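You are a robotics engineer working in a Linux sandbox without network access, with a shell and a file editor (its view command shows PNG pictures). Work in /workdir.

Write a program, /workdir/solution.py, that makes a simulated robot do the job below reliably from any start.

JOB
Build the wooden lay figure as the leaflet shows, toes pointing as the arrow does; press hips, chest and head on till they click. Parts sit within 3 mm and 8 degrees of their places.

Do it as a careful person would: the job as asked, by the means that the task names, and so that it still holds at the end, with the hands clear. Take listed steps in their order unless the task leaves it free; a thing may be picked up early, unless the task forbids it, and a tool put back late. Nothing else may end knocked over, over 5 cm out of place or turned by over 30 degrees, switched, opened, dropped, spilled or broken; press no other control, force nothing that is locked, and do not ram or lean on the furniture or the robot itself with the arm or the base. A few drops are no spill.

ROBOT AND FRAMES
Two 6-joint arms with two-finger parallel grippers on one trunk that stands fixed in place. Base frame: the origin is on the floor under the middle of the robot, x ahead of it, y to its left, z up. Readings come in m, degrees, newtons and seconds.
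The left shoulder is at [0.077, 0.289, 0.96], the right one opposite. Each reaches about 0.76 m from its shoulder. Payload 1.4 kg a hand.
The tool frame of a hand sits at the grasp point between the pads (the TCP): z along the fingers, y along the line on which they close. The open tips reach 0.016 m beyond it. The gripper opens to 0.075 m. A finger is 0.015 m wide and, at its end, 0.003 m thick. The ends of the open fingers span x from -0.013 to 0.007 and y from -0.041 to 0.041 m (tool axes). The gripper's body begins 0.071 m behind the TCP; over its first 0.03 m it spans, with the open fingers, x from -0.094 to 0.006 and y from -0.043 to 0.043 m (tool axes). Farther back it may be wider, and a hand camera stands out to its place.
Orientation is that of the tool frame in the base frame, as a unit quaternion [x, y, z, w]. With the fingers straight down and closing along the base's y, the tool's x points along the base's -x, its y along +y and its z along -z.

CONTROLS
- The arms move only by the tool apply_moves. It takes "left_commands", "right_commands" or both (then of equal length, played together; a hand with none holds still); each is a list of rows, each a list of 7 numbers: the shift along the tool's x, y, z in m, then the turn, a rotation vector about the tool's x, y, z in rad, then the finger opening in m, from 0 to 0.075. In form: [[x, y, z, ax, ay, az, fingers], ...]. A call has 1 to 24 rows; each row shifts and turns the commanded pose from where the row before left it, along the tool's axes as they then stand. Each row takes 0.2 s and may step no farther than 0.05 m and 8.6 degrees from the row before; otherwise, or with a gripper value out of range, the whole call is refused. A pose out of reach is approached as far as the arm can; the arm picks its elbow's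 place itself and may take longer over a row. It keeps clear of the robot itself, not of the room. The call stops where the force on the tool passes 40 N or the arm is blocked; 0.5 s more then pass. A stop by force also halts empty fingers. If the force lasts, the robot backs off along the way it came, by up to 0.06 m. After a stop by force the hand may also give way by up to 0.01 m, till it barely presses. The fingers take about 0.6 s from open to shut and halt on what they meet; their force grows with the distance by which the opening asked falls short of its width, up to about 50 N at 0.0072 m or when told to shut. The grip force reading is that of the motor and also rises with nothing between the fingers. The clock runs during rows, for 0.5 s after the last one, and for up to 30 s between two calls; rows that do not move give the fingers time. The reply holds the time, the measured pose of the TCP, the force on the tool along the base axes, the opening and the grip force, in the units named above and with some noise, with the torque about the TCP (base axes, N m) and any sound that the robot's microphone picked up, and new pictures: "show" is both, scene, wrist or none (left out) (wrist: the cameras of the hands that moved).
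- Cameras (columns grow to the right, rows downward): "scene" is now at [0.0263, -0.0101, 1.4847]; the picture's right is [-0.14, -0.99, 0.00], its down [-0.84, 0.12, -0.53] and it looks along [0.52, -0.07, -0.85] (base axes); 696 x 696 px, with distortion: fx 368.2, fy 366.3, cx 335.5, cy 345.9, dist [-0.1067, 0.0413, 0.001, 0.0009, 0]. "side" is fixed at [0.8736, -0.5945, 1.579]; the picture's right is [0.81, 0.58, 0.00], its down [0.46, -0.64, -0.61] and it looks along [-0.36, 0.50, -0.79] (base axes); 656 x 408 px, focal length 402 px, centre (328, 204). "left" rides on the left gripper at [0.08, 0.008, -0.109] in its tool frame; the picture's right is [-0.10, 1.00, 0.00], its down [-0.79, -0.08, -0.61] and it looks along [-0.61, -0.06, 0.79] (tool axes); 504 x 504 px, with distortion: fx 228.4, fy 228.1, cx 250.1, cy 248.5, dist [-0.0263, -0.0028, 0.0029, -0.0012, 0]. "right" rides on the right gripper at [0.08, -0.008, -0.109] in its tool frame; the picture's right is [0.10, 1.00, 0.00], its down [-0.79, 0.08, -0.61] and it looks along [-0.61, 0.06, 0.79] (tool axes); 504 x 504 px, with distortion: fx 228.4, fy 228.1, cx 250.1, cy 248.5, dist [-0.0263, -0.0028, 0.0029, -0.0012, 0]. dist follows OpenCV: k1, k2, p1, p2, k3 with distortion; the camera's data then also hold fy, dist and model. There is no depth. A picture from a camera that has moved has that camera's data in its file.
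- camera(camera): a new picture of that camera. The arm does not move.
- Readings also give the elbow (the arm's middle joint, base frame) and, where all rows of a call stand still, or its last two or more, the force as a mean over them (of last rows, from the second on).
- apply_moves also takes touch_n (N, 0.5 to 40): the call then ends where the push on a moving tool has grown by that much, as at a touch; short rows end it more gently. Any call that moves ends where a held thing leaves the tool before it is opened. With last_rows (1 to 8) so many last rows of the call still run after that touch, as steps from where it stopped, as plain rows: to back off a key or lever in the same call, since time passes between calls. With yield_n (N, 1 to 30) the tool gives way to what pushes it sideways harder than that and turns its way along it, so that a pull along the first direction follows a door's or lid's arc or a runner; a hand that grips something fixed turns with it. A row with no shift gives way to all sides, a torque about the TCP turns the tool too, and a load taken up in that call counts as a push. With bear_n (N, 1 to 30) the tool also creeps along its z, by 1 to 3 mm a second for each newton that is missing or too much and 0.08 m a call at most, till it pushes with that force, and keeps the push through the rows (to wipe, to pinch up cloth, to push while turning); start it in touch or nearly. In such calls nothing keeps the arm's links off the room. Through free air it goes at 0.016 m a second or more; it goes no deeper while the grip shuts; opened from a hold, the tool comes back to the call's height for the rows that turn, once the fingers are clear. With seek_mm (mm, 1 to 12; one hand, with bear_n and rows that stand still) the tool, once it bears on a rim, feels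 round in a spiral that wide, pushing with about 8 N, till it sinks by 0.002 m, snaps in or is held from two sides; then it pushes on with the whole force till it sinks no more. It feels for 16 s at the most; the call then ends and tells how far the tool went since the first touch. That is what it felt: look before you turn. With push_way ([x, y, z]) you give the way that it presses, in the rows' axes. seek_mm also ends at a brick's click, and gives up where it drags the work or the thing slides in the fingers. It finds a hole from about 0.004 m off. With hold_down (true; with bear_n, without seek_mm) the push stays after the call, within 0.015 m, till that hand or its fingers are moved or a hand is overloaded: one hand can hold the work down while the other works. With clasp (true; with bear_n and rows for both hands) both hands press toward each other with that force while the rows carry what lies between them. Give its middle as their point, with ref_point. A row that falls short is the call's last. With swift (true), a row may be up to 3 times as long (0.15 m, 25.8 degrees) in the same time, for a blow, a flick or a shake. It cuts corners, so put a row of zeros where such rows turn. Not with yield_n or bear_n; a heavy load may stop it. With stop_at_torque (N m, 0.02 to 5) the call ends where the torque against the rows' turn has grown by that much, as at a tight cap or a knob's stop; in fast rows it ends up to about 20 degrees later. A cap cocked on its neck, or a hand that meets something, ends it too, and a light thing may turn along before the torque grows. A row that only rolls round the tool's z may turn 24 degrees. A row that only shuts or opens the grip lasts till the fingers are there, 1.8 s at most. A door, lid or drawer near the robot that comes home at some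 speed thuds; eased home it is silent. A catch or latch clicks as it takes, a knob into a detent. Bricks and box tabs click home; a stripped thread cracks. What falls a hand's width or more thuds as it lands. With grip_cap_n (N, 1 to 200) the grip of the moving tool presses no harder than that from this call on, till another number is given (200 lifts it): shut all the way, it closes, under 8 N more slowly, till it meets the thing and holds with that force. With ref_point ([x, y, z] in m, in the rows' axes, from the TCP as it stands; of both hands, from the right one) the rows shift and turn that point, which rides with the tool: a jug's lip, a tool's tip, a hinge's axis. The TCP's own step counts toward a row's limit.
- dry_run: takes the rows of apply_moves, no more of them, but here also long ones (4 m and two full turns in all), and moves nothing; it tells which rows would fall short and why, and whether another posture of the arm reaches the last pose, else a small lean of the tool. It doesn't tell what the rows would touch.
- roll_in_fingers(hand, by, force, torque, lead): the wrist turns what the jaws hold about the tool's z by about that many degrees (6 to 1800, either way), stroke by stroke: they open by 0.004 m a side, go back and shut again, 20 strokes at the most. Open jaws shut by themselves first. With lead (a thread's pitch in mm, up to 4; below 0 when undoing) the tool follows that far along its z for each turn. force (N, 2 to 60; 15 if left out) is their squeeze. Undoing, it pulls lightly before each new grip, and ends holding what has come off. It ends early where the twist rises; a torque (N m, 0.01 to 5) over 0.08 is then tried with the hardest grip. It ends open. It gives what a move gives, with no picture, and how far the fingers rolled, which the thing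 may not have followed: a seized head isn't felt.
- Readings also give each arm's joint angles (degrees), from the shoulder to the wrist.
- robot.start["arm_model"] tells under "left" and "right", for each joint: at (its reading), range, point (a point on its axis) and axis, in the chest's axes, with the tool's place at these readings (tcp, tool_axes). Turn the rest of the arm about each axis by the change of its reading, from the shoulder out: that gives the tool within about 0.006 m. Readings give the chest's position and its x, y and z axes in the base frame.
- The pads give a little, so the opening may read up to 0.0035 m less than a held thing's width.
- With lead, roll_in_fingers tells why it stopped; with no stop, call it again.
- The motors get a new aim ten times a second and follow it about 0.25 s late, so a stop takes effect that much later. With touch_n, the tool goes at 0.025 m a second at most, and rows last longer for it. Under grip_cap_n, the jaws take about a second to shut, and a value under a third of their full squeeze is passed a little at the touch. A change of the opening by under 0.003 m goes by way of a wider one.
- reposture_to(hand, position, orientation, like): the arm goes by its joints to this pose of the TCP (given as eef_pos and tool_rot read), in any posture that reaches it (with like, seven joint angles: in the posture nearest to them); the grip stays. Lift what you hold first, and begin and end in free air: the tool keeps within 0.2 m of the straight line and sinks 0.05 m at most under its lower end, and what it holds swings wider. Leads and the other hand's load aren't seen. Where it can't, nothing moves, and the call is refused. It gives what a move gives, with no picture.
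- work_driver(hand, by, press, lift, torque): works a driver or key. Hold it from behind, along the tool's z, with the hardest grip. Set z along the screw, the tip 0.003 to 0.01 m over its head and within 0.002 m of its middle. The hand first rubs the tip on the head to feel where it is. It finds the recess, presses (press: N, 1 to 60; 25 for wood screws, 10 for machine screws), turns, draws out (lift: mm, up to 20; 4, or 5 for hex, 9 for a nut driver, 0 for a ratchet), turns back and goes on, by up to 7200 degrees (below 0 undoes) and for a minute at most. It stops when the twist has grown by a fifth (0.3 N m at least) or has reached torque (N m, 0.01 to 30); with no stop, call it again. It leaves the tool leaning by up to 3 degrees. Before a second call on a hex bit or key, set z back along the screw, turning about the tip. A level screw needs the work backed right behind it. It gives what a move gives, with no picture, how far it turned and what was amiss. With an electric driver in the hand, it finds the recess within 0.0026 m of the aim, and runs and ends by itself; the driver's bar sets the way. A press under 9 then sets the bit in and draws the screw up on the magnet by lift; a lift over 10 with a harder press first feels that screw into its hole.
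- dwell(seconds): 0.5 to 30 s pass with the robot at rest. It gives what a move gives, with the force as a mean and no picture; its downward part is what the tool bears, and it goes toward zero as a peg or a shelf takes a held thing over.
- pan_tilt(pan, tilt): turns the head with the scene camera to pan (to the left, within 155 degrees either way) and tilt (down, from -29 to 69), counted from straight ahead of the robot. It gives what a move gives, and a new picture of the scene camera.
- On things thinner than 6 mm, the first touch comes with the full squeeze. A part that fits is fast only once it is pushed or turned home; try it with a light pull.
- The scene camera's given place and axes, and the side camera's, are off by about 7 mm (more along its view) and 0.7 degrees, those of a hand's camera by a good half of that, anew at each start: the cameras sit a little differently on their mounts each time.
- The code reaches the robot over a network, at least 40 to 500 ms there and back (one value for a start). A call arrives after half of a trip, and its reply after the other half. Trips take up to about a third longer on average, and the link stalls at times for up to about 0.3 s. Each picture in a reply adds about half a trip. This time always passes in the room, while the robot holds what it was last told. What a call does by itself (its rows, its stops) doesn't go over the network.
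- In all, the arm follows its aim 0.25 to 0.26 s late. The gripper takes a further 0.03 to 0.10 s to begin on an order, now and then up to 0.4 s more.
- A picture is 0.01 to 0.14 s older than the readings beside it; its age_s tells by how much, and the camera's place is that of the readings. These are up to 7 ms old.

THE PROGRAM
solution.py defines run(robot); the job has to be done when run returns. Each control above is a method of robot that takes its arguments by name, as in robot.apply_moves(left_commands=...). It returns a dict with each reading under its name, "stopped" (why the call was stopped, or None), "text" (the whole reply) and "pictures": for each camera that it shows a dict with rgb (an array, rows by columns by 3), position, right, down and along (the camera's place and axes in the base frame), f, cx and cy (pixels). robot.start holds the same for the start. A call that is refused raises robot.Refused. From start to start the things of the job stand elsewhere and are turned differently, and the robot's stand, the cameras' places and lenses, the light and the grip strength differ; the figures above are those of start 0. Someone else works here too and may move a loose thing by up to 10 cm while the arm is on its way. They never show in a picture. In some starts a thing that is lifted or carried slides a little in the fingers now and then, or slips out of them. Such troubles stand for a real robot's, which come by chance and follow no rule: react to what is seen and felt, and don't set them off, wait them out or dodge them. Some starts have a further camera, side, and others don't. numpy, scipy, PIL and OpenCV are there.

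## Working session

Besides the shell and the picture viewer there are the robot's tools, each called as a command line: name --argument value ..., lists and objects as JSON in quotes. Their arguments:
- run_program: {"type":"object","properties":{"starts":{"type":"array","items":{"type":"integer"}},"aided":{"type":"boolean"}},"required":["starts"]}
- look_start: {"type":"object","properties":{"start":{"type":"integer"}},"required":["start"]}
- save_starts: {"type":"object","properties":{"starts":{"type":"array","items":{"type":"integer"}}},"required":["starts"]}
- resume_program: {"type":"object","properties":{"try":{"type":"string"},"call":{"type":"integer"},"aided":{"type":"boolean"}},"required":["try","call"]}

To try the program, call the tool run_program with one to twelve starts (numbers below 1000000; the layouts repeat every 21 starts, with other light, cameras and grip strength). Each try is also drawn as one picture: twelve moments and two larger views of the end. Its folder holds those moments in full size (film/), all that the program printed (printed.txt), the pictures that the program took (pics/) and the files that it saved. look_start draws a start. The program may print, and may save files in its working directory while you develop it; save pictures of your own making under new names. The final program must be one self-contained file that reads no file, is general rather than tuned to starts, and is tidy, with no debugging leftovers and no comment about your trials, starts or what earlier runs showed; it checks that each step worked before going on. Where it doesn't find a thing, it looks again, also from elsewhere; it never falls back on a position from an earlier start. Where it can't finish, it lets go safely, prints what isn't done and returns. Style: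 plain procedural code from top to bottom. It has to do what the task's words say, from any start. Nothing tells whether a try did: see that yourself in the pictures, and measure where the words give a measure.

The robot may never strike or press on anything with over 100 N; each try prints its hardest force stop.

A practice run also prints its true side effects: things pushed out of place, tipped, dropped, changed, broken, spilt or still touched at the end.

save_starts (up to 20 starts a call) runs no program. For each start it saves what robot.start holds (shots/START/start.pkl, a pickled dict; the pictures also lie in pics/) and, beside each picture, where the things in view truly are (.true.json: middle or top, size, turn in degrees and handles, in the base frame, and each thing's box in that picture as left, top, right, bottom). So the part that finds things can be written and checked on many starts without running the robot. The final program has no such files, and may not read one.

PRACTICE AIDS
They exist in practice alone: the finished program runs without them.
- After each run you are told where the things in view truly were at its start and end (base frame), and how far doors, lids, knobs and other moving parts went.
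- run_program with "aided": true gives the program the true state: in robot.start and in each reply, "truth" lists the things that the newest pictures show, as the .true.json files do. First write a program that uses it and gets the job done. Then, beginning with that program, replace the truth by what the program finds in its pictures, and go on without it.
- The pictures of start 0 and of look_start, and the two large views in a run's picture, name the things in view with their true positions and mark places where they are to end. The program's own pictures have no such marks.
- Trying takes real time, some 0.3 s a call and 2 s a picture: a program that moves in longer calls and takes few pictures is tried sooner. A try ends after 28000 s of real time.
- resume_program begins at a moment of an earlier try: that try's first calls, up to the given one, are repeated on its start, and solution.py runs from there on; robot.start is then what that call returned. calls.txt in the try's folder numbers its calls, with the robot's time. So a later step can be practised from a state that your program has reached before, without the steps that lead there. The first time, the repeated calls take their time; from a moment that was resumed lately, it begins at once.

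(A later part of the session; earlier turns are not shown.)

View /workdir/view/a.png

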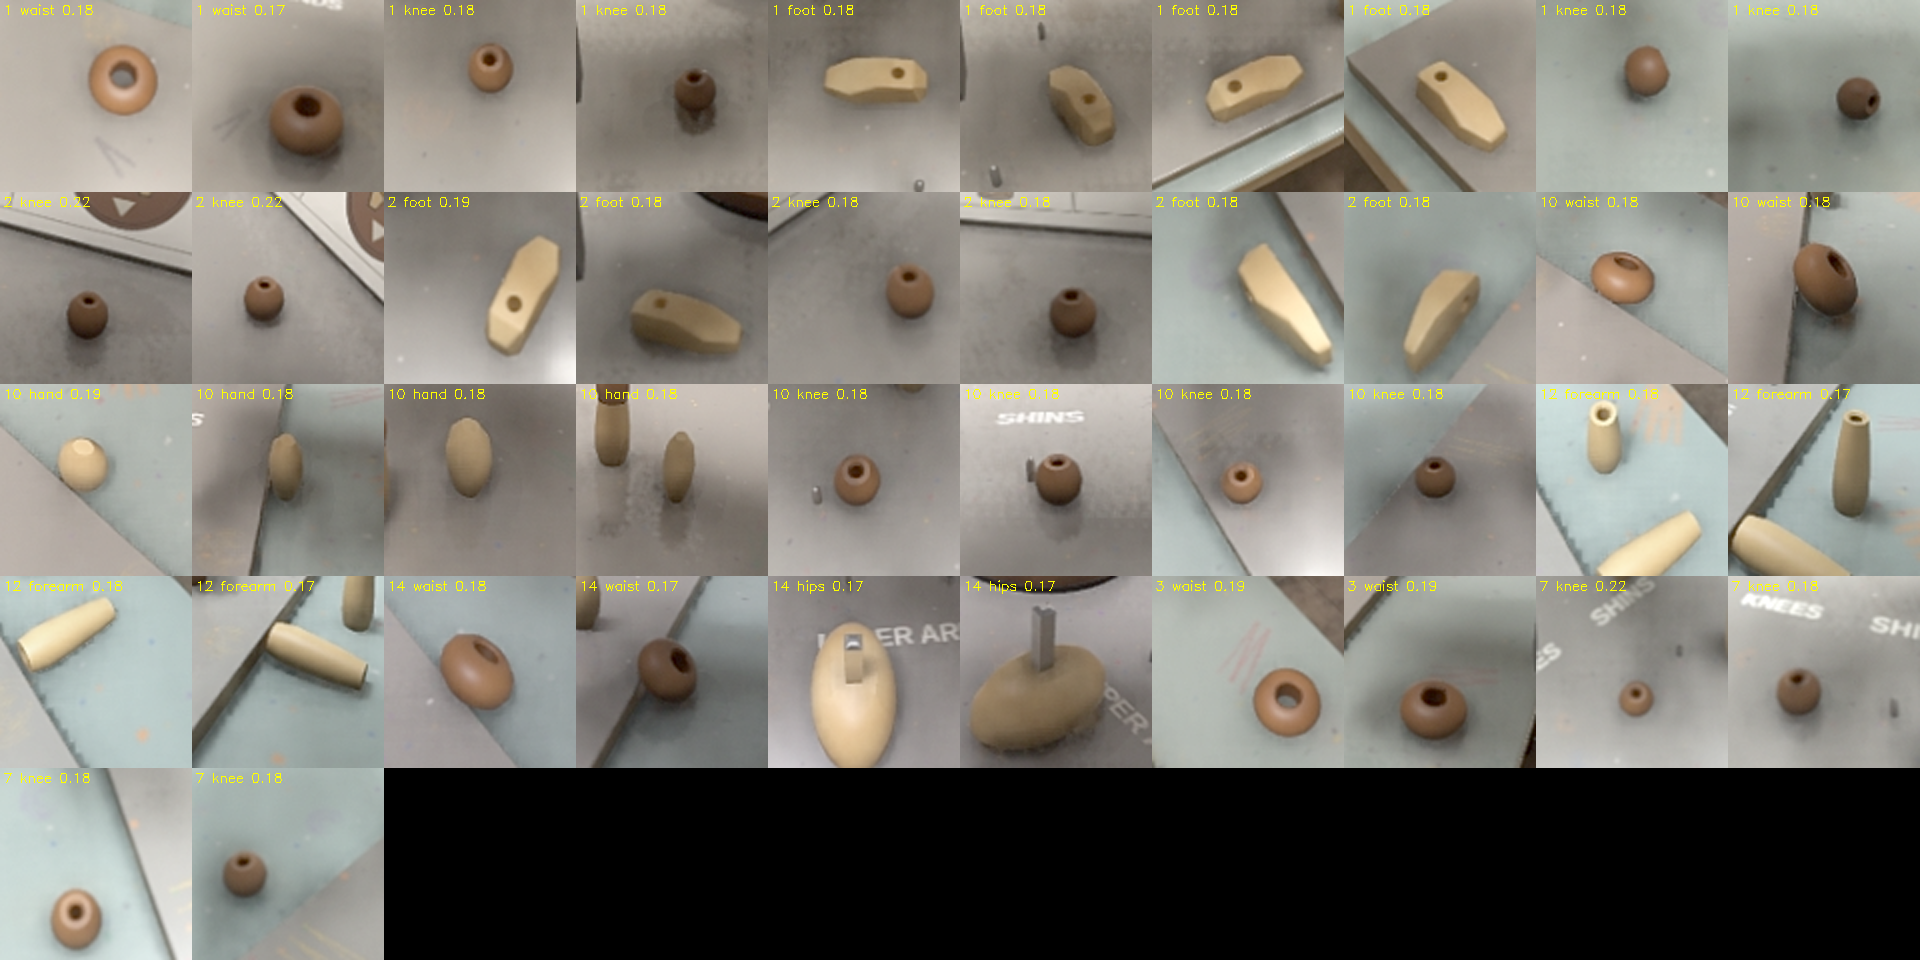

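```bash
cd /workdir && wc -l src/*.py && cat src/10_head.py src/20_parts.py src/30_arm.py
```

```text
  121 src/10_head.py
   84 src/20_parts.py
   88 src/30_arm.py
  151 src/40_filter.py
  283 src/50_measure.py
   38 src/55_mat.py
  124 src/57_recognise.py
  120 src/60_space.py
  127 src/65_motion.py
  159 src/70_plan.py
  109 src/75_survey.py
  149 src/80_act.py
 1553 total
"""Builds the wooden lay figure on its stand.

One Kalman filter holds the errors of the arms and cameras and the pose of every part, and is fed with the
outlines of the parts in the pictures. One hand threads a part while the other hand's camera watches from the side.
Poses are 4x4 matrices in the base frame; lengths are in metres, angles in radians, unless a name says otherwise.
"""
from functools import partial
from types import SimpleNamespace as Record

import cv2
import numpy as np
from scipy.ndimage import maximum_filter
from scipy.sparse.csgraph import dijkstra
from scipy.spatial import ConvexHull
from scipy.spatial.transform import Rotation

MM, DEG = 1e-3, np.pi / 180
X, Y, Z = 0, 1, 2
UP = np.array([0., 0., 1.])
HANDS = ('left', 'right')
OTHER = {'left': 'right', 'right': 'left'}
SIDE = {'left': 1, 'right': -1}
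MAT_TOP, TABLE_TOP = .739, .730
MAT_SIZE = np.array([.55, .84])
NOTHING = np.zeros((0, 4))
LIGHT, DARK, BARE, BLACK, GREY, SOMBRE = range(6)

world = Record()


class Setback(Exception):
    """A step did not work; the caller looks at the scene again and goes on from what it finds."""


# ---------------------------------------------------------------------------------------------------- geometry

def norm(v):
    return np.sqrt(np.sum(np.square(v), axis=-1))


def unit(v):
    return v / (norm(v)[..., None] + 1e-12)


def grid(*axes):
    return np.stack(np.meshgrid(*axes, indexing='ij'), -1).reshape(-1, len(axes)).astype(float)


def shift(*v):
    v = np.asarray(v[0] if len(v) == 1 else v, float)
    T = np.tile(np.eye(4), v.shape[:-1] + (1, 1))
    T[..., :3, 3] = v
    return T


def turn(axis, angle):
    i, j = (axis + 1) % 3, (axis + 2) % 3
    T = np.tile(np.eye(4), np.shape(angle) + (1, 1))
    T[..., i, i] = T[..., j, j] = np.cos(angle)
    T[..., j, i] = np.sin(angle)
    T[..., i, j] = -T[..., j, i]
    return T


def nudged(T, step):
    """T shifted by step[:3] and turned about its own origin by the rotation vector step[3:]."""
    out = T.copy()
    out[:3, :3] = cv2.Rodrigues(np.array(step[3:], float))[0] @ T[:3, :3]
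    out[:3, 3] += step[:3]
    return out


def difference(A, B):
    """The step that nudges B into A."""
    return np.r_[A[:3, 3] - B[:3, 3], Rotation.from_matrix(A[:3, :3] @ B[:3, :3].T).as_rotvec()]


def inverse(T):
    out = np.zeros_like(T)
    out[..., :3, :3] = np.swapaxes(T[..., :3, :3], -1, -2)
    out[..., :3, 3:] = -out[..., :3, :3] @ T[..., :3, 3:]
    out[..., 3, 3] = 1
    return out


def apply(T, points):
    return points @ np.swapaxes(T[..., :3, :3], -1, -2) + (T[..., None, :3, 3] if np.ndim(points) > 1 else T[..., :3, 3])


def heading(v):
    return np.arctan2(v[..., Y], v[..., X])


def wrap(angle, period=2 * np.pi):
    return (angle + period / 2) % period - period / 2


def on_plane(x, y, yaw, z=MAT_TOP):
    return shift(np.stack(np.broadcast_arrays(x, y, z), -1)) @ turn(Z, yaw)


def facets(points):
    """Planes (outward normal, offset) of the convex hull, bevelled by its bounding box."""
    box = np.c_[np.r_[np.eye(3), -np.eye(3)], np.r_[-points.max(0), points.min(0)]]
    return np.unique(np.round(np.r_[ConvexHull(points).equations, box], 5), axis=0)


def moved(T, spheres):
    centres = apply(T, spheres[:, :3])
    return np.concatenate([centres, np.broadcast_to(spheres[:, 3:], centres.shape[:-1] + (1,))], -1)


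def sphere_gap(a, b):
    return (norm(a[..., None, :3] - b[:, :3]) - a[..., 3:] - b[:, 3]).min((-1, -2), initial=1.)


def chain(a, b, radius, gap):
    """Spheres (x, y, z, radius) along a line."""
    n = int(norm(np.subtract(b, a)) / gap) + 2
    return np.c_[np.linspace(a, b, n), np.full(n, radius)]


# ---------------------------------------------------------------------------------------------------- the parts
# Each part's frame has its origin at the mouth of its bore and z along the bore. The figure faces -y.

def lathe(radii, heights, squash=1., sides=24):
    """Vertices of a turned piece. Millimetres in, metres out; a pair of heights is spread evenly."""
    z = np.linspace(*heights, len(radii)) if len(heights) == 2 else heights
    a = np.arange(sides) * 2 * np.pi / sides
    return np.array([(r * np.cos(t), r * np.sin(t) * squash, h) for r, h in zip(radii, z) for t in a]) * MM


def ball(centre, radius):
    a = np.linspace(.15, np.pi - .15, 11)
    return lathe(radius * np.sin(a), -radius * np.cos(a)) + centre


def spheres_in(points):
    """A few spheres that fill a convex piece to within 2 mm of its surface."""
    planes = facets(points)
    step = max(1.5 * MM, np.ptp(points, axis=0).max() / 30)
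    cells = grid(*[(a + b) / 2 + step * np.arange(-n, n + 1) for a, b in zip(points.min(0), points.max(0))
                   for n in [int((b - a) / 2 / step)]])
    depth = -np.max([cells @ p[:3] + p[3] for p in planes], axis=0)
    inner = np.c_[cells, depth][depth > .55 * depth.max()]
    skin = np.r_[cells[(depth > 0) & (depth < step)], points[::3]]
    covers = np.array([norm(skin - s[:3]) < s[3] + 2 * MM for s in inner])
    chosen = []
    while covers.sum(1).max() > len(skin) / 300:
        chosen.append(covers.sum(1).argmax())
        covers = covers[:, ~covers[chosen[-1]]]
    return inner[chosen] + [0, 0, 0, .5 * MM]


def shape(pieces, ways, grips, leans=((X, 90),), rods=(), pins=(), flips=False):
    """ways: how many turns about z look alike (0: any). grips: (point in mm, azimuths in degrees or None, width).
    leans: the ways it can lie other than upright (axis, degrees). flips: whether it is the same upside down."""
    points = np.vstack([p for _, p in pieces])
    spheres = [spheres_in(p) for m, p in pieces if m != BARE]
    spheres += [chain(a, b, r, 2 * r) for a, b, r in list(rods) + list(pins)]
    return Record(pieces=pieces, ways=ways, grips=grips, leans=leans, rods=rods, flips=flips, points=points,
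                  spheres=np.vstack(spheres), height=points[:, Z].max(), middle=(points.min(0) + points.max(0)) / 2)


FOOT_SECTIONS = [(12, 3.5, 3.2, 7), (8, 6.4, 5.4, 12.5), (1, 7.3, 6.5, 13), (-6, 7.8, 6.2, 13), (-12, 8.1, 7, 10.8),
                 (-18, 8.3, 8.1, 7.8), (-24, 6.4, 5.6, 6.6), (-30, 3.6, 3.6, 4.8)]
FOOT = np.array([(s * w, y, z) for y, low, high, top in FOOT_SECTIONS for s in (-1, 1)
                 for w, z in ((low, 0), (low, top / 2), (high, top))]) * MM
ARROW = np.array([(-11.5, -36.5, 20), (11.5, -36.5, 20), (0, -52.5, 20)]) * MM
LEG_RODS = [shift(s * .018, 0, .020) for s in (-1, 1)]
ARM_RODS = [shift(s * .0329, 0, .043) @ turn(Y, s * 28 * DEG) for s in (-1, 1)]
LEG_ROD_LENGTH, ARM_ROD_LENGTH, ROD_RADIUS = .143, .097, .002
CROSSWISE = (0, 90, 180, 270)

SHAPES = {
    'stand': shape([(DARK, lathe([62, 62, 56.5], [5.5, 14.3, 20.2], sides=72)), (BARE, ARROW)], 1,
                   [((s * 18, 0, 148), None, 4) for s in (-1, 1)], (),
                   rods=[(T[:3, 3], apply(T, UP * LEG_ROD_LENGTH), ROD_RADIUS) for T in LEG_RODS]),
    'foot': shape([(LIGHT, FOOT)], 1, [((0, -6, 7), (90, 270), 16)],
                  ((Y, 90), (Y, -90), (Y, 180))),
    'shin': shape([(LIGHT, lathe([5.5, 6.1, 6.7, 7.2, 7.6, 8.05, 8.2, 7.8, 6.3], [0, 49.2]))], 0, [((0, 0, 33), None, 17)]),
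    'knee': shape([(DARK, lathe([5.2, 6.6, 7.6, 8.1, 8.3, 8.1, 7.6, 6.6, 5.2], [0, 14]))], 0, [((0, 0, 7), None, 17)],
                  flips=True),
    'thigh': shape([(LIGHT, lathe([6.6, 7.6, 8.6, 9.4, 10, 10.5, 10.5, 9.9, 8.3], [0, 54.2]))], 0, [((0, 0, 36), None, 22)]),
    'hips': shape([(LIGHT, lathe([23.7, 26.8, 29.5, 29.8, 29.6, 28, 25, 21.8, 10.5], [0, 30], .55, 40))], 2,
                  [((0, 0, 45), CROSSWISE, 6), ((0, 0, 14), (0, 180), 33)], pins=[(UP * .03, UP * .054, .0035)]),
    'waist': shape([(DARK, lathe([8.7, 10.6, 11.8, 12.5, 12.8, 12.5, 11.8, 10.6, 8.7], [0, 13.7]))], 0,
                   [((0, 0, 7), None, 26)], ((X, 45), (X, 90)), flips=True),
    'chest': shape([(LIGHT, lathe([18.3, 21, 24.5, 27, 28.5, 28.8, 27.3, 14.3], [0, 7.7, 15.4, 23, 30.7, 38.4, 46, 53.3], .6, 40))]
                   + [(DARK, ball(T[:3, 3], 9.4)) for T in ARM_RODS], 2, [((0, 0, 60), None, 5)],
                   rods=[(apply(T, UP * .009), apply(T, UP * ARM_ROD_LENGTH), ROD_RADIUS) for T in ARM_RODS],
                   pins=[(UP * .053, UP * .062, .0025)]),
    'head': shape([(LIGHT, lathe([6, 8.8, 10.8, 12.6, 13.6, 13.3, 11.3, 8.1, 4.2],
                                 [13, 14.5, 18, 23.3, 29.6, 35.8, 41.1, 44.7, 46])),
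                   (DARK, lathe([7.5, 6.4], [0, 14]))], 0, [((0, 0, 31), None, 27)]),
    'upper arm': shape([(LIGHT, lathe([6.2, 7.2, 7.8, 7.85, 7.85, 7.65, 7.3, 6.8, 6.3], [0, 31.3])),
                        (DARK, lathe([4.9, 6.7, 7.1, 6.7, 5.2], [31.3, 42]))], 0,
                       [((0, 0, 18), None, 16), ((0, 0, 36.5), None, 14)]),
    'forearm': shape([(LIGHT, lathe([5.7, 6.6, 6.8, 6.7, 6.4, 6, 5.7, 5.2, 4.7], [0, 35.2]))], 0,
                     [((0, 0, 17), None, 13), ((0, 0, 29), None, 11)]),
    'hand': shape([(LIGHT, lathe([5.4, 6.5, 7.9, 8.5, 8.9, 8.6, 8.05, 6.7, 3.2], [0, 29.2], .75))], 2,
                  [((0, 0, 16), None, 16)]),
}
KIT = ['stand', 'hips', 'waist', 'chest', 'head'] + 2 * ['foot', 'shin', 'knee', 'thigh', 'upper arm', 'forearm', 'hand']


# ---------------------------------------------------------------------------------------------------- the arms

SHOULDER = {h: np.array([.06, .3 * SIDE[h], .96]) for h in HANDS}
LINKS = [shift(0, 0, 0), shift(.02, 0, 0), shift(0, 0, .264), shift(-.06, 0, .2449), shift(0, 0, .074), shift(0, 0, 0)]
AXES = (Z, Y, Y, Y, X, Z)
TOOL = np.array([.0439, 0, .1663])
LOWEST, HIGHEST = np.array([-140, -85, 18, -88, -88, -118]) * DEG, np.array([140, 100, 170, 88, 88, 118]) * DEG
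STIFFNESS = np.array([80., 80., 80., 10., 10., 10.])
LENS = {h: np.array([.08, .008 * SIDE[h], -.109]) for h in HANDS}
WIDEST = .075


def frames(hand, q):
    """Poses of the six joints and, last, of the tool."""
    T, out = shift(SHOULDER[hand]), []
    for j in range(6):
        T = T @ LINKS[j] @ turn(AXES[j], q[..., j])
        out.append(T)
    return np.stack(out + [T @ shift(TOOL)], -3)


def joint_twists(F):
    """For each joint, the velocity of the base frame's origin and the spin that it gives the tool."""
    spin = F[range(6), :3, AXES]
    return np.c_[np.cross(F[:6, :3, 3], spin), spin].T


def joints_for(hand, T):
    """Joint angles for tool poses; NaN where the arm is too short."""
    wrist = T[..., :3, 3] - T[..., :3, :3] @ TOOL - SHOULDER[hand]
    swing = heading(wrist)
    M = turn(Z, -swing) @ T
    pitch = wrap(np.arctan2(M[..., 0, 2], M[..., 2, 2]) - np.pi / 2) + np.pi / 2
    upper, fore, bend = LINKS[2][Z, 3], norm(LINKS[3][:3, 3]), np.arctan2(-LINKS[3][X, 3], LINKS[3][Z, 3])
    r = norm(wrist[..., :2]) - LINKS[1][X, 3] - LINKS[4][Z, 3] * np.sin(pitch)
    z = wrist[..., Z] - LINKS[4][Z, 3] * np.cos(pitch)
    cosine = (r * r + z * z - upper ** 2 - fore ** 2) / (2 * upper * fore)
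    elbow = np.arccos(np.where(abs(cosine) <= 1, cosine, np.nan))
    lift = np.arctan2(r, z) - np.arctan2(fore * np.sin(elbow), upper + fore * np.cos(elbow))
    return np.stack([swing, lift, elbow + bend, pitch - lift - elbow - bend, -np.arcsin(np.clip(M[..., 1, 2], -1, 1)),
                     np.arctan2(M[..., 1, 0], M[..., 1, 1])], -1)


def aimed(azimuth, tilt):
    """Tool orientation with the fingers tilted from straight down toward an azimuth, closing horizontally."""
    return turn(Z, azimuth) @ turn(Y, np.pi - tilt)


def slab(*sections):
    """A convex piece from sections (z, x from, x to, y from, y to) in mm; returns its corners and planes."""
    corners = np.array([(x, y, z) for z, x0, x1, y0, y1 in sections for x in (x0, x1) for y in (y0, y1)]) * MM
    return corners, facets(corners)


FINGER = [slab((16, -5.5, 5.5, 0, 3), (2, -17, 6, 0, 5.5)), slab((2, -17, 6, 0, 5.5), (-42, -53, 6, 0, 24)),
          slab((-42, -53, 6, 0, 24), (-64, -76, 7, 0, 28), (-72, -90, 7, 0, 28))]
HAND_BODY = [slab((-66, -94, 7, -48, 48), (-102, -94, 7, -48, 48)), slab((-100, -76, -12, -32, 32), (-200, -76, -12, -32, 32))]
CAMERA = {h: [slab(*[(z, x0, x1, 8 * SIDE[h] - 14, 8 * SIDE[h] + 14) for z, x0, x1 in
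                     ((-100, 84, 88), (-116, 64, 101), (-123, 66, 104), (-139, 80, 84))]),
              slab((-104, 0, 75, -10, 10), (-128, 0, 85, -10, 10))] for h in HANDS}


def hand_pieces(hand, opening, camera=True):
    """The convex pieces (corners, planes) of a gripper in its tool frame."""
    pieces = []
    for s in (-1, 1):
        for corners, planes in FINGER:
            planes = planes * [1, s, 1, 1]
            planes[:, 3] -= planes[:, Y] * s * opening / 2
            pieces.append((corners * [1, s, 1] + [0, s * opening / 2, 0], planes))
    return pieces + HAND_BODY + (CAMERA[hand] if camera else [])


ARM_PIECES = [(1, slab((-40, -42, 42, -50, 50), (300, -42, 42, -50, 50))),
              (2, slab((-40, -60, 40, -42, 42), (30, -100, 40, -42, 42), (280, -95, -25, -42, 42))),
              (3, slab((-35, -40, 50, -45, 45), (112, -40, 50, -45, 45)))]


def arm_spheres(hand, F, opening):
    """An arm with the joint poses F as coarse spheres, from the fingers back to the shoulder."""
    side = [[(-.001, s * opening / 2, .008, .01), (-.009, s * (opening / 2 + .006), -.012, .017),
             (-.018, s * (opening / 2 + .01), -.04, .03), (-.016, s * .035, -.078, .035), (-.07, s * .035, -.078, .035)]
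            for s in (-1, 1)]
    local = [(6, np.vstack(side)), (6, chain(LENS[hand] + [.007, 0, -.01], (0, 0, -.11), .022, .03)),
             (6, chain((-.044, 0, -.1), (-.044, 0, -.16), .04, .04)), (3, chain((0, 0, .074), (0, 0, 0), .055, .08)),
             (2, chain((-.06, 0, .245), (-.03, 0, .02), .055, .05)), (1, chain((0, 0, .264), (0, 0, 0), .06, .06))]
    return np.concatenate([moved(F[..., i, :, :], spheres) for i, spheres in local], -2)
```

```bash
cd /workdir && cat src/40_filter.py src/50_measure.py
```

```text
# ---------------------------------------------------------------------------------------------------- the estimate
# The state holds each arm's joint offsets, joint plays and tool error, each camera's mount, and a small step
# for each thing, counted in the axes of what carries it: the room, a hand or another thing.

OFFSETS, PLAYS, TOOLS = {'left': 0, 'right': 24}, {'left': 6, 'right': 30}, {'left': 12, 'right': 36}
MOUNTS = {'left': 18, 'right': 42, 'scene': 48}
PLAY = np.array([.15, .15, .15, .25, .25, .25]) * DEG


def six(at):
    return slice(at, at + 6)


def spread(mm, degrees):
    return np.r_[np.ones(3) * mm * MM, np.ones(3) * degrees * DEG]


ARM_DOUBT = np.r_[np.array([1.2, 1.2, 1.2, 2.5, 2.5, 3]) * DEG, PLAY, spread(3, .3), spread(3.5, .5)]
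ROBOT_DOUBT = np.r_[ARM_DOUBT, ARM_DOUBT, spread(7, .7)]


def start_estimate():
    world.x, world.P = np.zeros(len(ROBOT_DOUBT)), np.diag(ROBOT_DOUBT ** 2)
    world.things, world.mat = [new_thing(kind) for kind in KIT], new_thing('mat')


def new_thing(kind):
    world.x, world.P = np.pad(world.x, (0, 6)), np.pad(world.P, (0, 6))
    return Record(kind=kind, shape=SHAPES.get(kind), at=len(world.x) - 6, parent=None, T=np.eye(4), state='lost',
                  failed_grips=[])


def true_joints(hand, joints=None):
    return (joints or world.joints)[hand] + world.x[six(OFFSETS[hand])] + world.x[six(PLAYS[hand])]


def tool_error(hand):
    return nudged(np.eye(4), world.x[six(TOOLS[hand])])


def true_frames(hand, q):
    F = frames(hand, q)
    F[..., -1, :, :] = F[..., -1, :, :] @ tool_error(hand)
    return F


def solve(hand, T):
    """True joint angles that bring the true tool to these poses."""
    return joints_for(hand, T @ inverse(tool_error(hand)))


def pose(body, joints=None):
    """Pose of the room (None), a hand (its name) or a thing."""
    if body is None:
        return np.eye(4)
    if isinstance(body, str):
        return true_frames(body, true_joints(body, joints))[-1]
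    return pose(body.parent, joints) @ nudged(body.T, world.x[six(body.at)])


def carried(J, at, axes, origin):
    """Adds to a Jacobian the six states that shift and turn a body along given axes."""
    J[:, six(at)] = np.block([[axes, np.cross(origin, axes.T).T], [np.zeros((3, 3)), axes]])
    return J


def jacobian(body, joints):
    """How the body's twist depends on the state."""
    if body is None or isinstance(body, str):
        J = np.zeros((6, len(world.x)))
        if body:
            F = frames(body, true_joints(body, joints))
            J[:, six(OFFSETS[body])] = J[:, six(PLAYS[body])] = joint_twists(F)
            carried(J, TOOLS[body], F[-1, :3, :3], F[-1, :3, 3])
        return J
    return carried(jacobian(body.parent, joints), body.at, pose(body.parent, joints)[:3, :3], pose(body, joints)[:3, 3])


def anchor(thing, state, parent, T, sigma, pivot=None):
    """Starts a thing's estimate afresh at the pose T."""
    thing.state, thing.parent, thing.T = state, parent, inverse(pose(parent)) @ T
    s = six(thing.at)
    world.x[s] = world.P[s] = world.P[:, s] = 0
    loosen(thing, sigma, pivot)


def loosen(thing, sigma, pivot=None):
    """The thing may have shifted, and turned about a pivot, in the frame of what carries it."""
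    A = np.eye(6)
    if pivot is not None:
        A[:3, 3:] = np.cross(pivot - thing.T[:3, 3], np.eye(3)).T
    world.P[six(thing.at), six(thing.at)] += A * sigma ** 2 @ A.T


def age_play(hand, travel):
    """What is known of an arm's play fades as its joints travel."""
    keep = np.exp(-norm(travel) / (25 * DEG)) * (.7 + .3 * np.exp(-abs(travel) / DEG))
    s = six(PLAYS[hand])
    world.x[s] *= keep
    world.P[s] *= keep[:, None]
    world.P[:, s] *= keep
    world.P[s, s] += np.diag((1 - keep ** 2) * PLAY ** 2)


def present():
    return [t for t in world.things if t.state != 'lost']


def held(hand):
    return next((t for t in world.things if t.state == 'held' and t.parent == hand), None)


def present_spheres(ignore=()):
    return np.vstack([NOTHING] + [moved(pose(t), t.shape.spheres) for t in present() if not any(t is i for i in ignore)])


def place_camera(view):
    """Sets the view's camera pose, its Jacobian and the pieces that may hide things, from the state."""
    hand = view.camera if view.camera in HANDS else None
    carrier = pose(hand, view.joints)
    view.T = carrier @ nudged(world.mount[hand] if hand else view.given, world.x[six(MOUNTS[view.camera])])
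    view.J = carried(jacobian(hand, view.joints), MOUNTS[view.camera], carrier[:3, :3], view.T[:3, 3])
    view.screens = [(pose(world.mat), LEAFLET)] if world.mat.state != 'lost' else []
    for h in HANDS:
        F = true_frames(h, true_joints(h, view.joints))
        view.screens += [(F[-1], piece) for piece in hand_pieces(h, view.opening[h], h != hand)]
        view.screens += [(F[i], piece) for i, piece in ARM_PIECES if h != hand]


def fuse(views, sense, rounds):
    """Iterated Kalman update. sense(view, round) yields, piece by piece, what carries the piece, its points,
    the picture directions in which they were measured, the offsets found, their weights and the piece's common error."""
    start, identity = world.x.copy(), np.eye(len(world.x))
    for k in range(rounds):
        H, g = np.zeros_like(world.P), np.zeros_like(world.x)
        for view in views:
            place_camera(view)
            for relative, points, normals, offsets, weights, common in sense(view, k):
                A = np.c_[pixel_rates(view, points, normals), offsets]
                B = np.c_[normals, np.ones(len(points))] * common
                AB = (A.T * weights) @ B
                M = (A.T * weights) @ A - AB @ np.linalg.solve((B.T * weights) @ B + np.eye(3), AB.T)
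                H += relative.T @ M[:6, :6] @ relative
                g += relative.T @ M[:6, 6]
        gain = np.linalg.solve(identity + world.P @ H, world.P)
        world.x = start + gain @ (g + H @ (world.x - start))
    world.P = (gain + gain.T) / 2
    for view in views:
        place_camera(view)


# ---------------------------------------------------------------------------------------------------- pictures

LEAFLET = slab((0, 72, 260, -20, 412), (285, 170, 182, -20, 412))
FINGERTIP = np.array([(5.6, 0, 16), (5.6, 3, 16), (-5.3, 0, 16), (6, 0, 4), (6, 4.9, 4), (-9.3, 0, 12), (-16.5, 0, 4)]) * MM
FINGER_SIDE = np.r_[FINGER[0][0], FINGER[1][0]]
EDGE_COLOURS = np.array([[1, 1, 0], [0, -2, .3], [-1, 1, 0]])
EDGE_SHRINK = .4


def camera_pose(picture):
    T = shift(picture['position'])
    T[:3, :3] = Rotation.from_matrix(np.array([picture['right'], picture['down'], picture['along']]).T).as_matrix()
    return T


def new_view(camera, picture):
    view = Record(camera=camera, rgb=np.ascontiguousarray(picture['rgb'], np.uint8), given=camera_pose(picture),
                  focal=np.array([picture['f'], picture.get('fy', picture['f'])]),
                  centre=np.array([picture['cx'], picture['cy']]), warp=np.array(picture.get('dist', np.zeros(5)), float),
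                  joints=dict(world.joints), opening=dict(world.opening))
    place_camera(view)
    return view


def project(view, points):
    local = (points - view.T[:3, 3]) @ view.T[:3, :3]
    x, y = (local[:, :2] / np.maximum(local[:, 2:], 1e-3)).T
    k1, k2, p1, p2 = view.warp[:4]
    r2 = np.minimum(x * x + y * y, 3)
    g = 1 + k1 * r2 + k2 * r2 * r2
    bent = np.stack([x * g + 2 * p1 * x * y + p2 * (r2 + 2 * x * x), y * g + p1 * (r2 + 2 * y * y) + 2 * p2 * x * y], 1)
    return bent * view.focal + view.centre, local[:, 2]


def to_level(view, pixels, z):
    """Where the rays of these pixels meet a level plane, at 2 m at the farthest."""
    K = np.array([[view.focal[0], 0, view.centre[0]], [0, view.focal[1], view.centre[1]], [0, 0, 1]])
    flat = cv2.undistortPoints(np.array(pixels, float).reshape(-1, 1, 2), K, view.warp)[:, 0]
    rays = unit(np.c_[flat, np.ones(len(flat))]) @ view.T[:3, :3].T
    drop = view.T[Z, 3] - z
    return view.T[:3, 3] + rays * (drop / np.maximum(-rays[:, Z], drop / 2))[:, None]


def pixel_rates(view, points, normals):
    """Pixels that each point travels along its normal for a twist of its body against the camera."""
    local = (points - view.T[:3, 3]) @ view.T[:3, :3]
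    n = normals * view.focal / local[:, 2:]
    rate = np.c_[n, -(n * local[:, :2]).sum(1) / local[:, 2]] @ view.T[:3, :3].T
    return np.c_[rate, np.cross(points, rate)]


def sample(image, pixels):
    flat = pixels.reshape(-1, 2).astype(np.float32)
    rows = np.pad(flat, ((0, 1024 - len(flat) % 1024), (0, 0))).reshape(-1, 1024, 2)
    values = cv2.remap(image, rows, None, cv2.INTER_LINEAR, borderMode=cv2.BORDER_REPLICATE)
    return values.reshape(-1, *image.shape[2:])[:len(flat)].reshape(pixels.shape[:-1] + image.shape[2:]).astype(np.float32)


def in_picture(view, pixels, border=4):
    return ((pixels > border) & (pixels < np.array(view.rgb.shape[1::-1]) - 1 - border)).all(-1)


def screened(eye, points, screens, margin):
    """Which points lie behind one of the convex pieces, seen from the eye."""
    out = np.zeros(len(points), bool)
    rays = (points - eye).T.astype(np.float32)
    for T, (_, planes) in screens:
        normals = planes[:, :3] @ T[:3, :3].T
        start = (normals @ (eye - T[:3, 3]) + planes[:, 3] - margin).astype(np.float32)
        rate = normals.astype(np.float32) @ rays
        facing = start > 0
        if facing.any():
            enter = (start[facing, None] / np.maximum(-rate[facing], 1e-9)).max(0)
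            out |= (enter < 1) & (start[~facing, None] + np.minimum(enter, 1) * rate[~facing] <= 0).all(0)
    return out


def visible(view, points, margin=1.5 * MM):
    pixels, depth = project(view, points)
    ok = in_picture(view, pixels) & (depth > .02)
    ok[ok] = ~screened(view.T[:3, 3], points[ok], view.screens, margin)
    return ok


def mat_colours(view):
    points = apply(pose(world.mat), grid(np.arange(-.24, .05, .008), np.arange(-.38, .38, .008), [0]))
    return sample(view.rgb, project(view, points[visible(view, points, .01)])[0]) + 3


def balance(views):
    """Takes each camera's colour cast from the grey mat."""
    for camera in {v.camera for v in views}:
        colours = np.vstack([mat_colours(v) for v in views if v.camera == camera])
        if len(colours) > 100:
            world.tint[camera] = np.median(colours[:, 1:2] / colours, axis=0)


def tones(view, blur=.7):
    """Logarithms of the red, green and blue of a picture, without its colour cast."""
    return np.log(cv2.GaussianBlur((view.rgb + np.float32(3)) * world.tint[view.camera].astype(np.float32), (0, 0), blur))


def classify(view):
    """Gives the view maps of how much each pixel looks like each of the materials."""
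    r, g, b = cv2.split(tones(view))
    wood = np.clip((r - b - .14) / .22, 0, 1) * np.clip((r - g) / .06, 0, 1)
    dark = np.clip((r - 2 * g + b + .1) / .11, 0, 1)
    grey = np.median(np.r_[np.log(mat_colours(view)[:, 1]), g[::50, ::50].ravel()])
    black = np.clip((np.float32(grey) - g - .15) / .35, 0, 1)
    maps = [wood * (1 - dark / 2), wood * (1 + dark) / 2, 1 - wood, black, np.clip((r - g + .14) / .09, 0, 1)]
    view.material = (255 * np.array(maps + [np.maximum(wood * dark, black)])).astype(np.uint8)
    return view


def outline(view, points):
    """Evenly spaced points on the outline of a convex piece, or None if it is not in the picture."""
    pixels, depth = project(view, points)
    if depth.min() < .015 or not in_picture(view, pixels).any():
        return None
    a = cv2.convexHull(pixels.astype(np.float32), returnPoints=False)[:, 0]
    b = np.roll(a, -1)
    sides = pixels[b] - pixels[a]
    lengths = norm(sides) + 1e-9
    normals = sides[:, ::-1] * [1, -1] / lengths[:, None]
    ends = np.cumsum(lengths)
    count = int(np.clip(ends[-1] / 2.5, 10, 70))
    along = (np.arange(count) + .5) * ends[-1] / count
    k = np.searchsorted(ends, along)
    part = (ends[k] - along) / lengths[k]
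    part = (part / depth[a[k]] / (part / depth[a[k]] + (1 - part) / depth[b[k]]))[:, None]
    rim = points[a[k]] * part + points[b[k]] * (1 - part)
    return Record(points=rim, pixels=project(view, rim)[0], normals=normals[k], hull=pixels[a],
                  lines=np.c_[normals, -(normals * pixels[a]).sum(1)])


def beyond(piece, pixels):
    """How many pixels outside an outline these pixels lie."""
    return (pixels @ piece.lines[:, :2].T + piece.lines[:, 2]).max(1)


def find_edges(view, pixels, normals, reach, material):
    """Offsets along the normals at which the material ends, and which of them are plain to see."""
    t = np.arange(-2 * int(reach + 3.5), 2 * int(reach + 3.5) + 1) / 2
    spots = pixels[:, None] + normals[:, None] * t[:, None]
    colour = sample(view.rgb, spots) * world.tint[view.camera] @ EDGE_COLOURS
    made = sample(view.material[material], spots) / 255
    inside, outside = (made[:, :-12] + made[:, 2:-10]) / 2, (made[:, 10:-2] + made[:, 12:]) / 2
    contrast = (colour[:, 1:-11] + colour[:, 3:-9] - colour[:, 9:-3] - colour[:, 11:-1]) / 2
    slope = np.maximum(((colour[:, 5:-7] - colour[:, 7:-5]) * contrast).sum(2), 0)
    score = slope ** .35 * inside * np.maximum(inside - outside + .08, 0) * (1 - .4 * (t[6:-6] / (reach + 1)) ** 2)
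    row, k = np.arange(len(pixels)), score.argmax(1)
    near = k[:, None] + np.arange(2, 11)
    step = colour[row[:, None], near - 1] - colour[row[:, None], near + 1]
    weight = np.maximum((step * contrast[row, k][:, None]).sum(2), 0) ** 2
    stark = norm(contrast[row, k]) > .4 * np.maximum(norm(colour[row, k + 2]), norm(colour[row, k + 10]))
    plain = (inside[row, k] > .5) & ((inside[row, k] - outside[row, k] > .2) | stark) & (norm(contrast[row, k]) > 8)
    return (weight * t[near]).sum(1) / (weight.sum(1) + 1e-6) + EDGE_SHRINK, plain


def find_rod(view, pixels, normals, half_width, reach):
    """Offsets of the straight ridge that a rod makes near these pixels."""
    wing = int(round(2 * half_width + 3))
    n = int(2 * reach)
    t = np.arange(-n - wing, n + wing + 1) / 2
    spots = pixels[:, None, None] + normals[:, None, None] * t[:, None, None] \
        + (normals[:, ::-1] * [1, -1])[:, None, None] * np.arange(-3, 4, 1.5)[:, None]
    across = np.lib.stride_tricks.sliding_window_view(sample(view.rgb, spots).mean(2), 2 * wing + 1, axis=1)
    left, right = across[..., :1], across[..., -1:]
    core = max(wing - 4, 1)
    score = norm(np.moveaxis(across[..., wing - core:wing + core + 1] - (left + right) / 2, 2, 3)).mean(2) \
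        - .6 * norm((left - right)[..., 0])
    row = np.arange(len(pixels))
    ends = grid(np.arange(2 * n + 1), np.arange(2 * n + 1))
    lines = np.round(np.linspace(ends[:, 0], ends[:, 1], len(pixels), axis=1)).astype(int)
    k = lines[(np.clip(score, 0, 40)[row, lines].mean(1) * (1 - .3 * (norm(ends - n) / (n + 1)) ** 2)).argmax()]
    ground = left + (right - left) * np.linspace(0, 1, 2 * wing + 1)
    weight = norm(np.swapaxes((across - ground)[row, k], 1, 2))
    weight = np.minimum(weight, .7 * weight.max(1, keepdims=True)) ** 2
    return (k - n) / 2 + weight @ np.arange(-wing, wing + 1) / 2 / (weight.sum(1) + 1e-6), score[row, k] > 9


def features(view):
    """The outlines and rods that the view should show, each with the points that nothing hides."""
    found = []
    for thing in present():
        T = pose(thing, view.joints)
        for material, points in thing.shape.pieces:
            piece = outline(view, apply(T, points))
            if piece:
                piece.thing, piece.solid = thing, material != BARE
                piece.material = SOMBRE if material == DARK and thing.state == 'held' and thing.kind != 'stand' else material
                piece.ceiling = T[Z, 3] + thing.shape.height - MM if thing.kind == 'stand' else np.inf
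                found.append(piece)
        for a, b, radius in thing.shape.rods:
            ends, depth = project(view, apply(T, np.array([a, b])))
            count = int(min(norm(ends[1] - ends[0]) / 8, 20))
            if count > 1 and depth.min() > .02:
                points = apply(T, np.linspace(a, b, 2 * count + 1)[1::2])
                pixels = project(view, points)[0]
                found.append(Record(thing=thing, material=None, solid=False, points=points, pixels=pixels,
                                    normals=unit(np.gradient(pixels, axis=0))[:, ::-1] * [1, -1],
                                    half_width=radius * view.focal[0] / depth.mean()))
    if not found:
        return []
    points, pixels = np.vstack([f.points for f in found]), np.vstack([f.pixels for f in found])
    owner = np.repeat(np.arange(len(found)), [len(f.points) for f in found])
    clear = visible(view, points)
    for i, piece in enumerate(found):
        if piece.solid:
            near = clear & (owner != i) & (points[:, Z] < piece.ceiling) \
                & ((pixels > piece.hull.min(0) - 3) & (pixels < piece.hull.max(0) + 3)).all(1)
            clear[near] = beyond(piece, pixels[near]) > 2.5
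        elif piece.material is None:
            near = clear & (owner != i) & np.array([f.material is None for f in found])[owner]
            across = ((pixels[near, None] - piece.pixels) * piece.normals).sum(2)
            clear[near] = ~((abs(across) < 2 * piece.half_width + 3) & (norm(pixels[near, None] - piece.pixels) < 12)).any(1)
    for i, f in enumerate(found):
        f.points, f.pixels, f.normals = (a[clear[owner == i]] for a in (f.points, f.pixels, f.normals))
    return [f for f in found if len(f.points) > 2]


def fingertips(view):
    """The outlines of the camera's own fingertips if they are empty, and of the other hand's if they hold something."""
    found = []
    for hand in [h for h in HANDS if view.camera in HANDS and (h == view.camera) != bool(held(h))]:
        thing, tool = held(hand), pose(hand, view.joints)
        corners, root = (FINGER_SIDE, -.02) if thing else (FINGERTIP, .005)
        tips = [outline(view, apply(tool, (corners + [0, view.opening[hand] / 2, 0]) * [1, s, 1])) for s in (-1, 1)]
        load = thing and outline(view, apply(pose(thing, view.joints), thing.shape.points))
        for tip, twin in zip(tips, tips[::-1]) if all(tips) else ():
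            keep = (apply(inverse(tool), tip.points)[:, Z] > root) & (beyond(twin, tip.pixels) > 0)
            keep &= (beyond(load, tip.pixels) > 2.5) & visible(view, tip.points, -.003) if load else True
            found.append(Record(thing=hand, material=BLACK, points=tip.points[keep], pixels=tip.pixels[keep],
                                normals=tip.normals[keep]))
    return [f for f in found if len(f.points) > 2]


def mat_edges(view):
    """The back and side edges of the mat as the view should show them."""
    found = []
    for axis, s in (X, 1), (Y, 1), (Y, -1):
        T = pose(world.mat) @ turn(Z, heading(s * np.eye(2)[axis])) @ shift(MAT_SIZE[axis] / 2, 0, 0)
        side_shows = apply(inverse(T), view.T[:3, 3])[X] > 0
        points = apply(T, grid([0], np.linspace(-.48, .48, 40) * MAT_SIZE[1 - axis], [side_shows * (TABLE_TOP - MAT_TOP)]))
        points = points[visible(view, points, .01)]
        if len(points) > 4:
            pixels = project(view, points)[0]
            normals = unit(project(view, points + T[:3, Y] * MM)[0] - pixels)[:, ::-1] * [1, -1]
            normals *= np.sign(((project(view, points + T[:3, X] * MM)[0] - pixels) * normals).sum(1, keepdims=True))
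            found.append(Record(thing=world.mat, material=GREY, points=points, pixels=pixels, normals=normals))
    return found


def fit_outlines(views, sources=(features, fingertips), rounds=5):
    """Updates the estimate from the views, and notes in each how much of every thing it showed and how well it fitted."""
    def sense(view, k):
        view.shown, view.fitted = np.zeros((2, len(world.x)))
        for f in [f for source in sources for f in source(view)]:
            relative = jacobian(f.thing, view.joints) - view.J
            rates = pixel_rates(view, f.points, f.normals) @ relative
            doubt = np.sqrt(((rates @ world.P) * rates).sum(1).mean())
            reach = max(2., min(2.5 * doubt, max(14, .4 * np.ptp(f.pixels, axis=0).max())) * .6 ** k)
            if f.material is None:
                if reach > 4:
                    continue
                offsets, plain = find_rod(view, f.pixels, f.normals, f.half_width, reach)
            else:
                offsets, plain = find_edges(view, f.pixels, f.normals, reach, f.material)
            if f.material in (LIGHT, DARK, GREY, SOMBRE):
                view.shown[f.thing.at] += len(plain)
                view.fitted[f.thing.at] += (plain & (abs(offsets) < 1.2)).sum()
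            if plain.sum() > max(2, .25 * len(plain)):
                weights = plain / (1 + (3 * offsets / reach) ** 2) / (.2 * reach) ** 2 / np.sqrt(max(1, plain.sum() / 6))
                yield relative, f.points, f.normals, offsets, weights, np.array([.2, .2, .3 * (f.material is not None)])
    fuse(views, sense, rounds)


def support(thing, views):
    """How many outline points of the thing the views showed, and the share of them that fitted."""
    shown = sum(v.shown[thing.at] for v in views)
    return shown, sum(v.fitted[thing.at] for v in views) / max(shown, 1)
```

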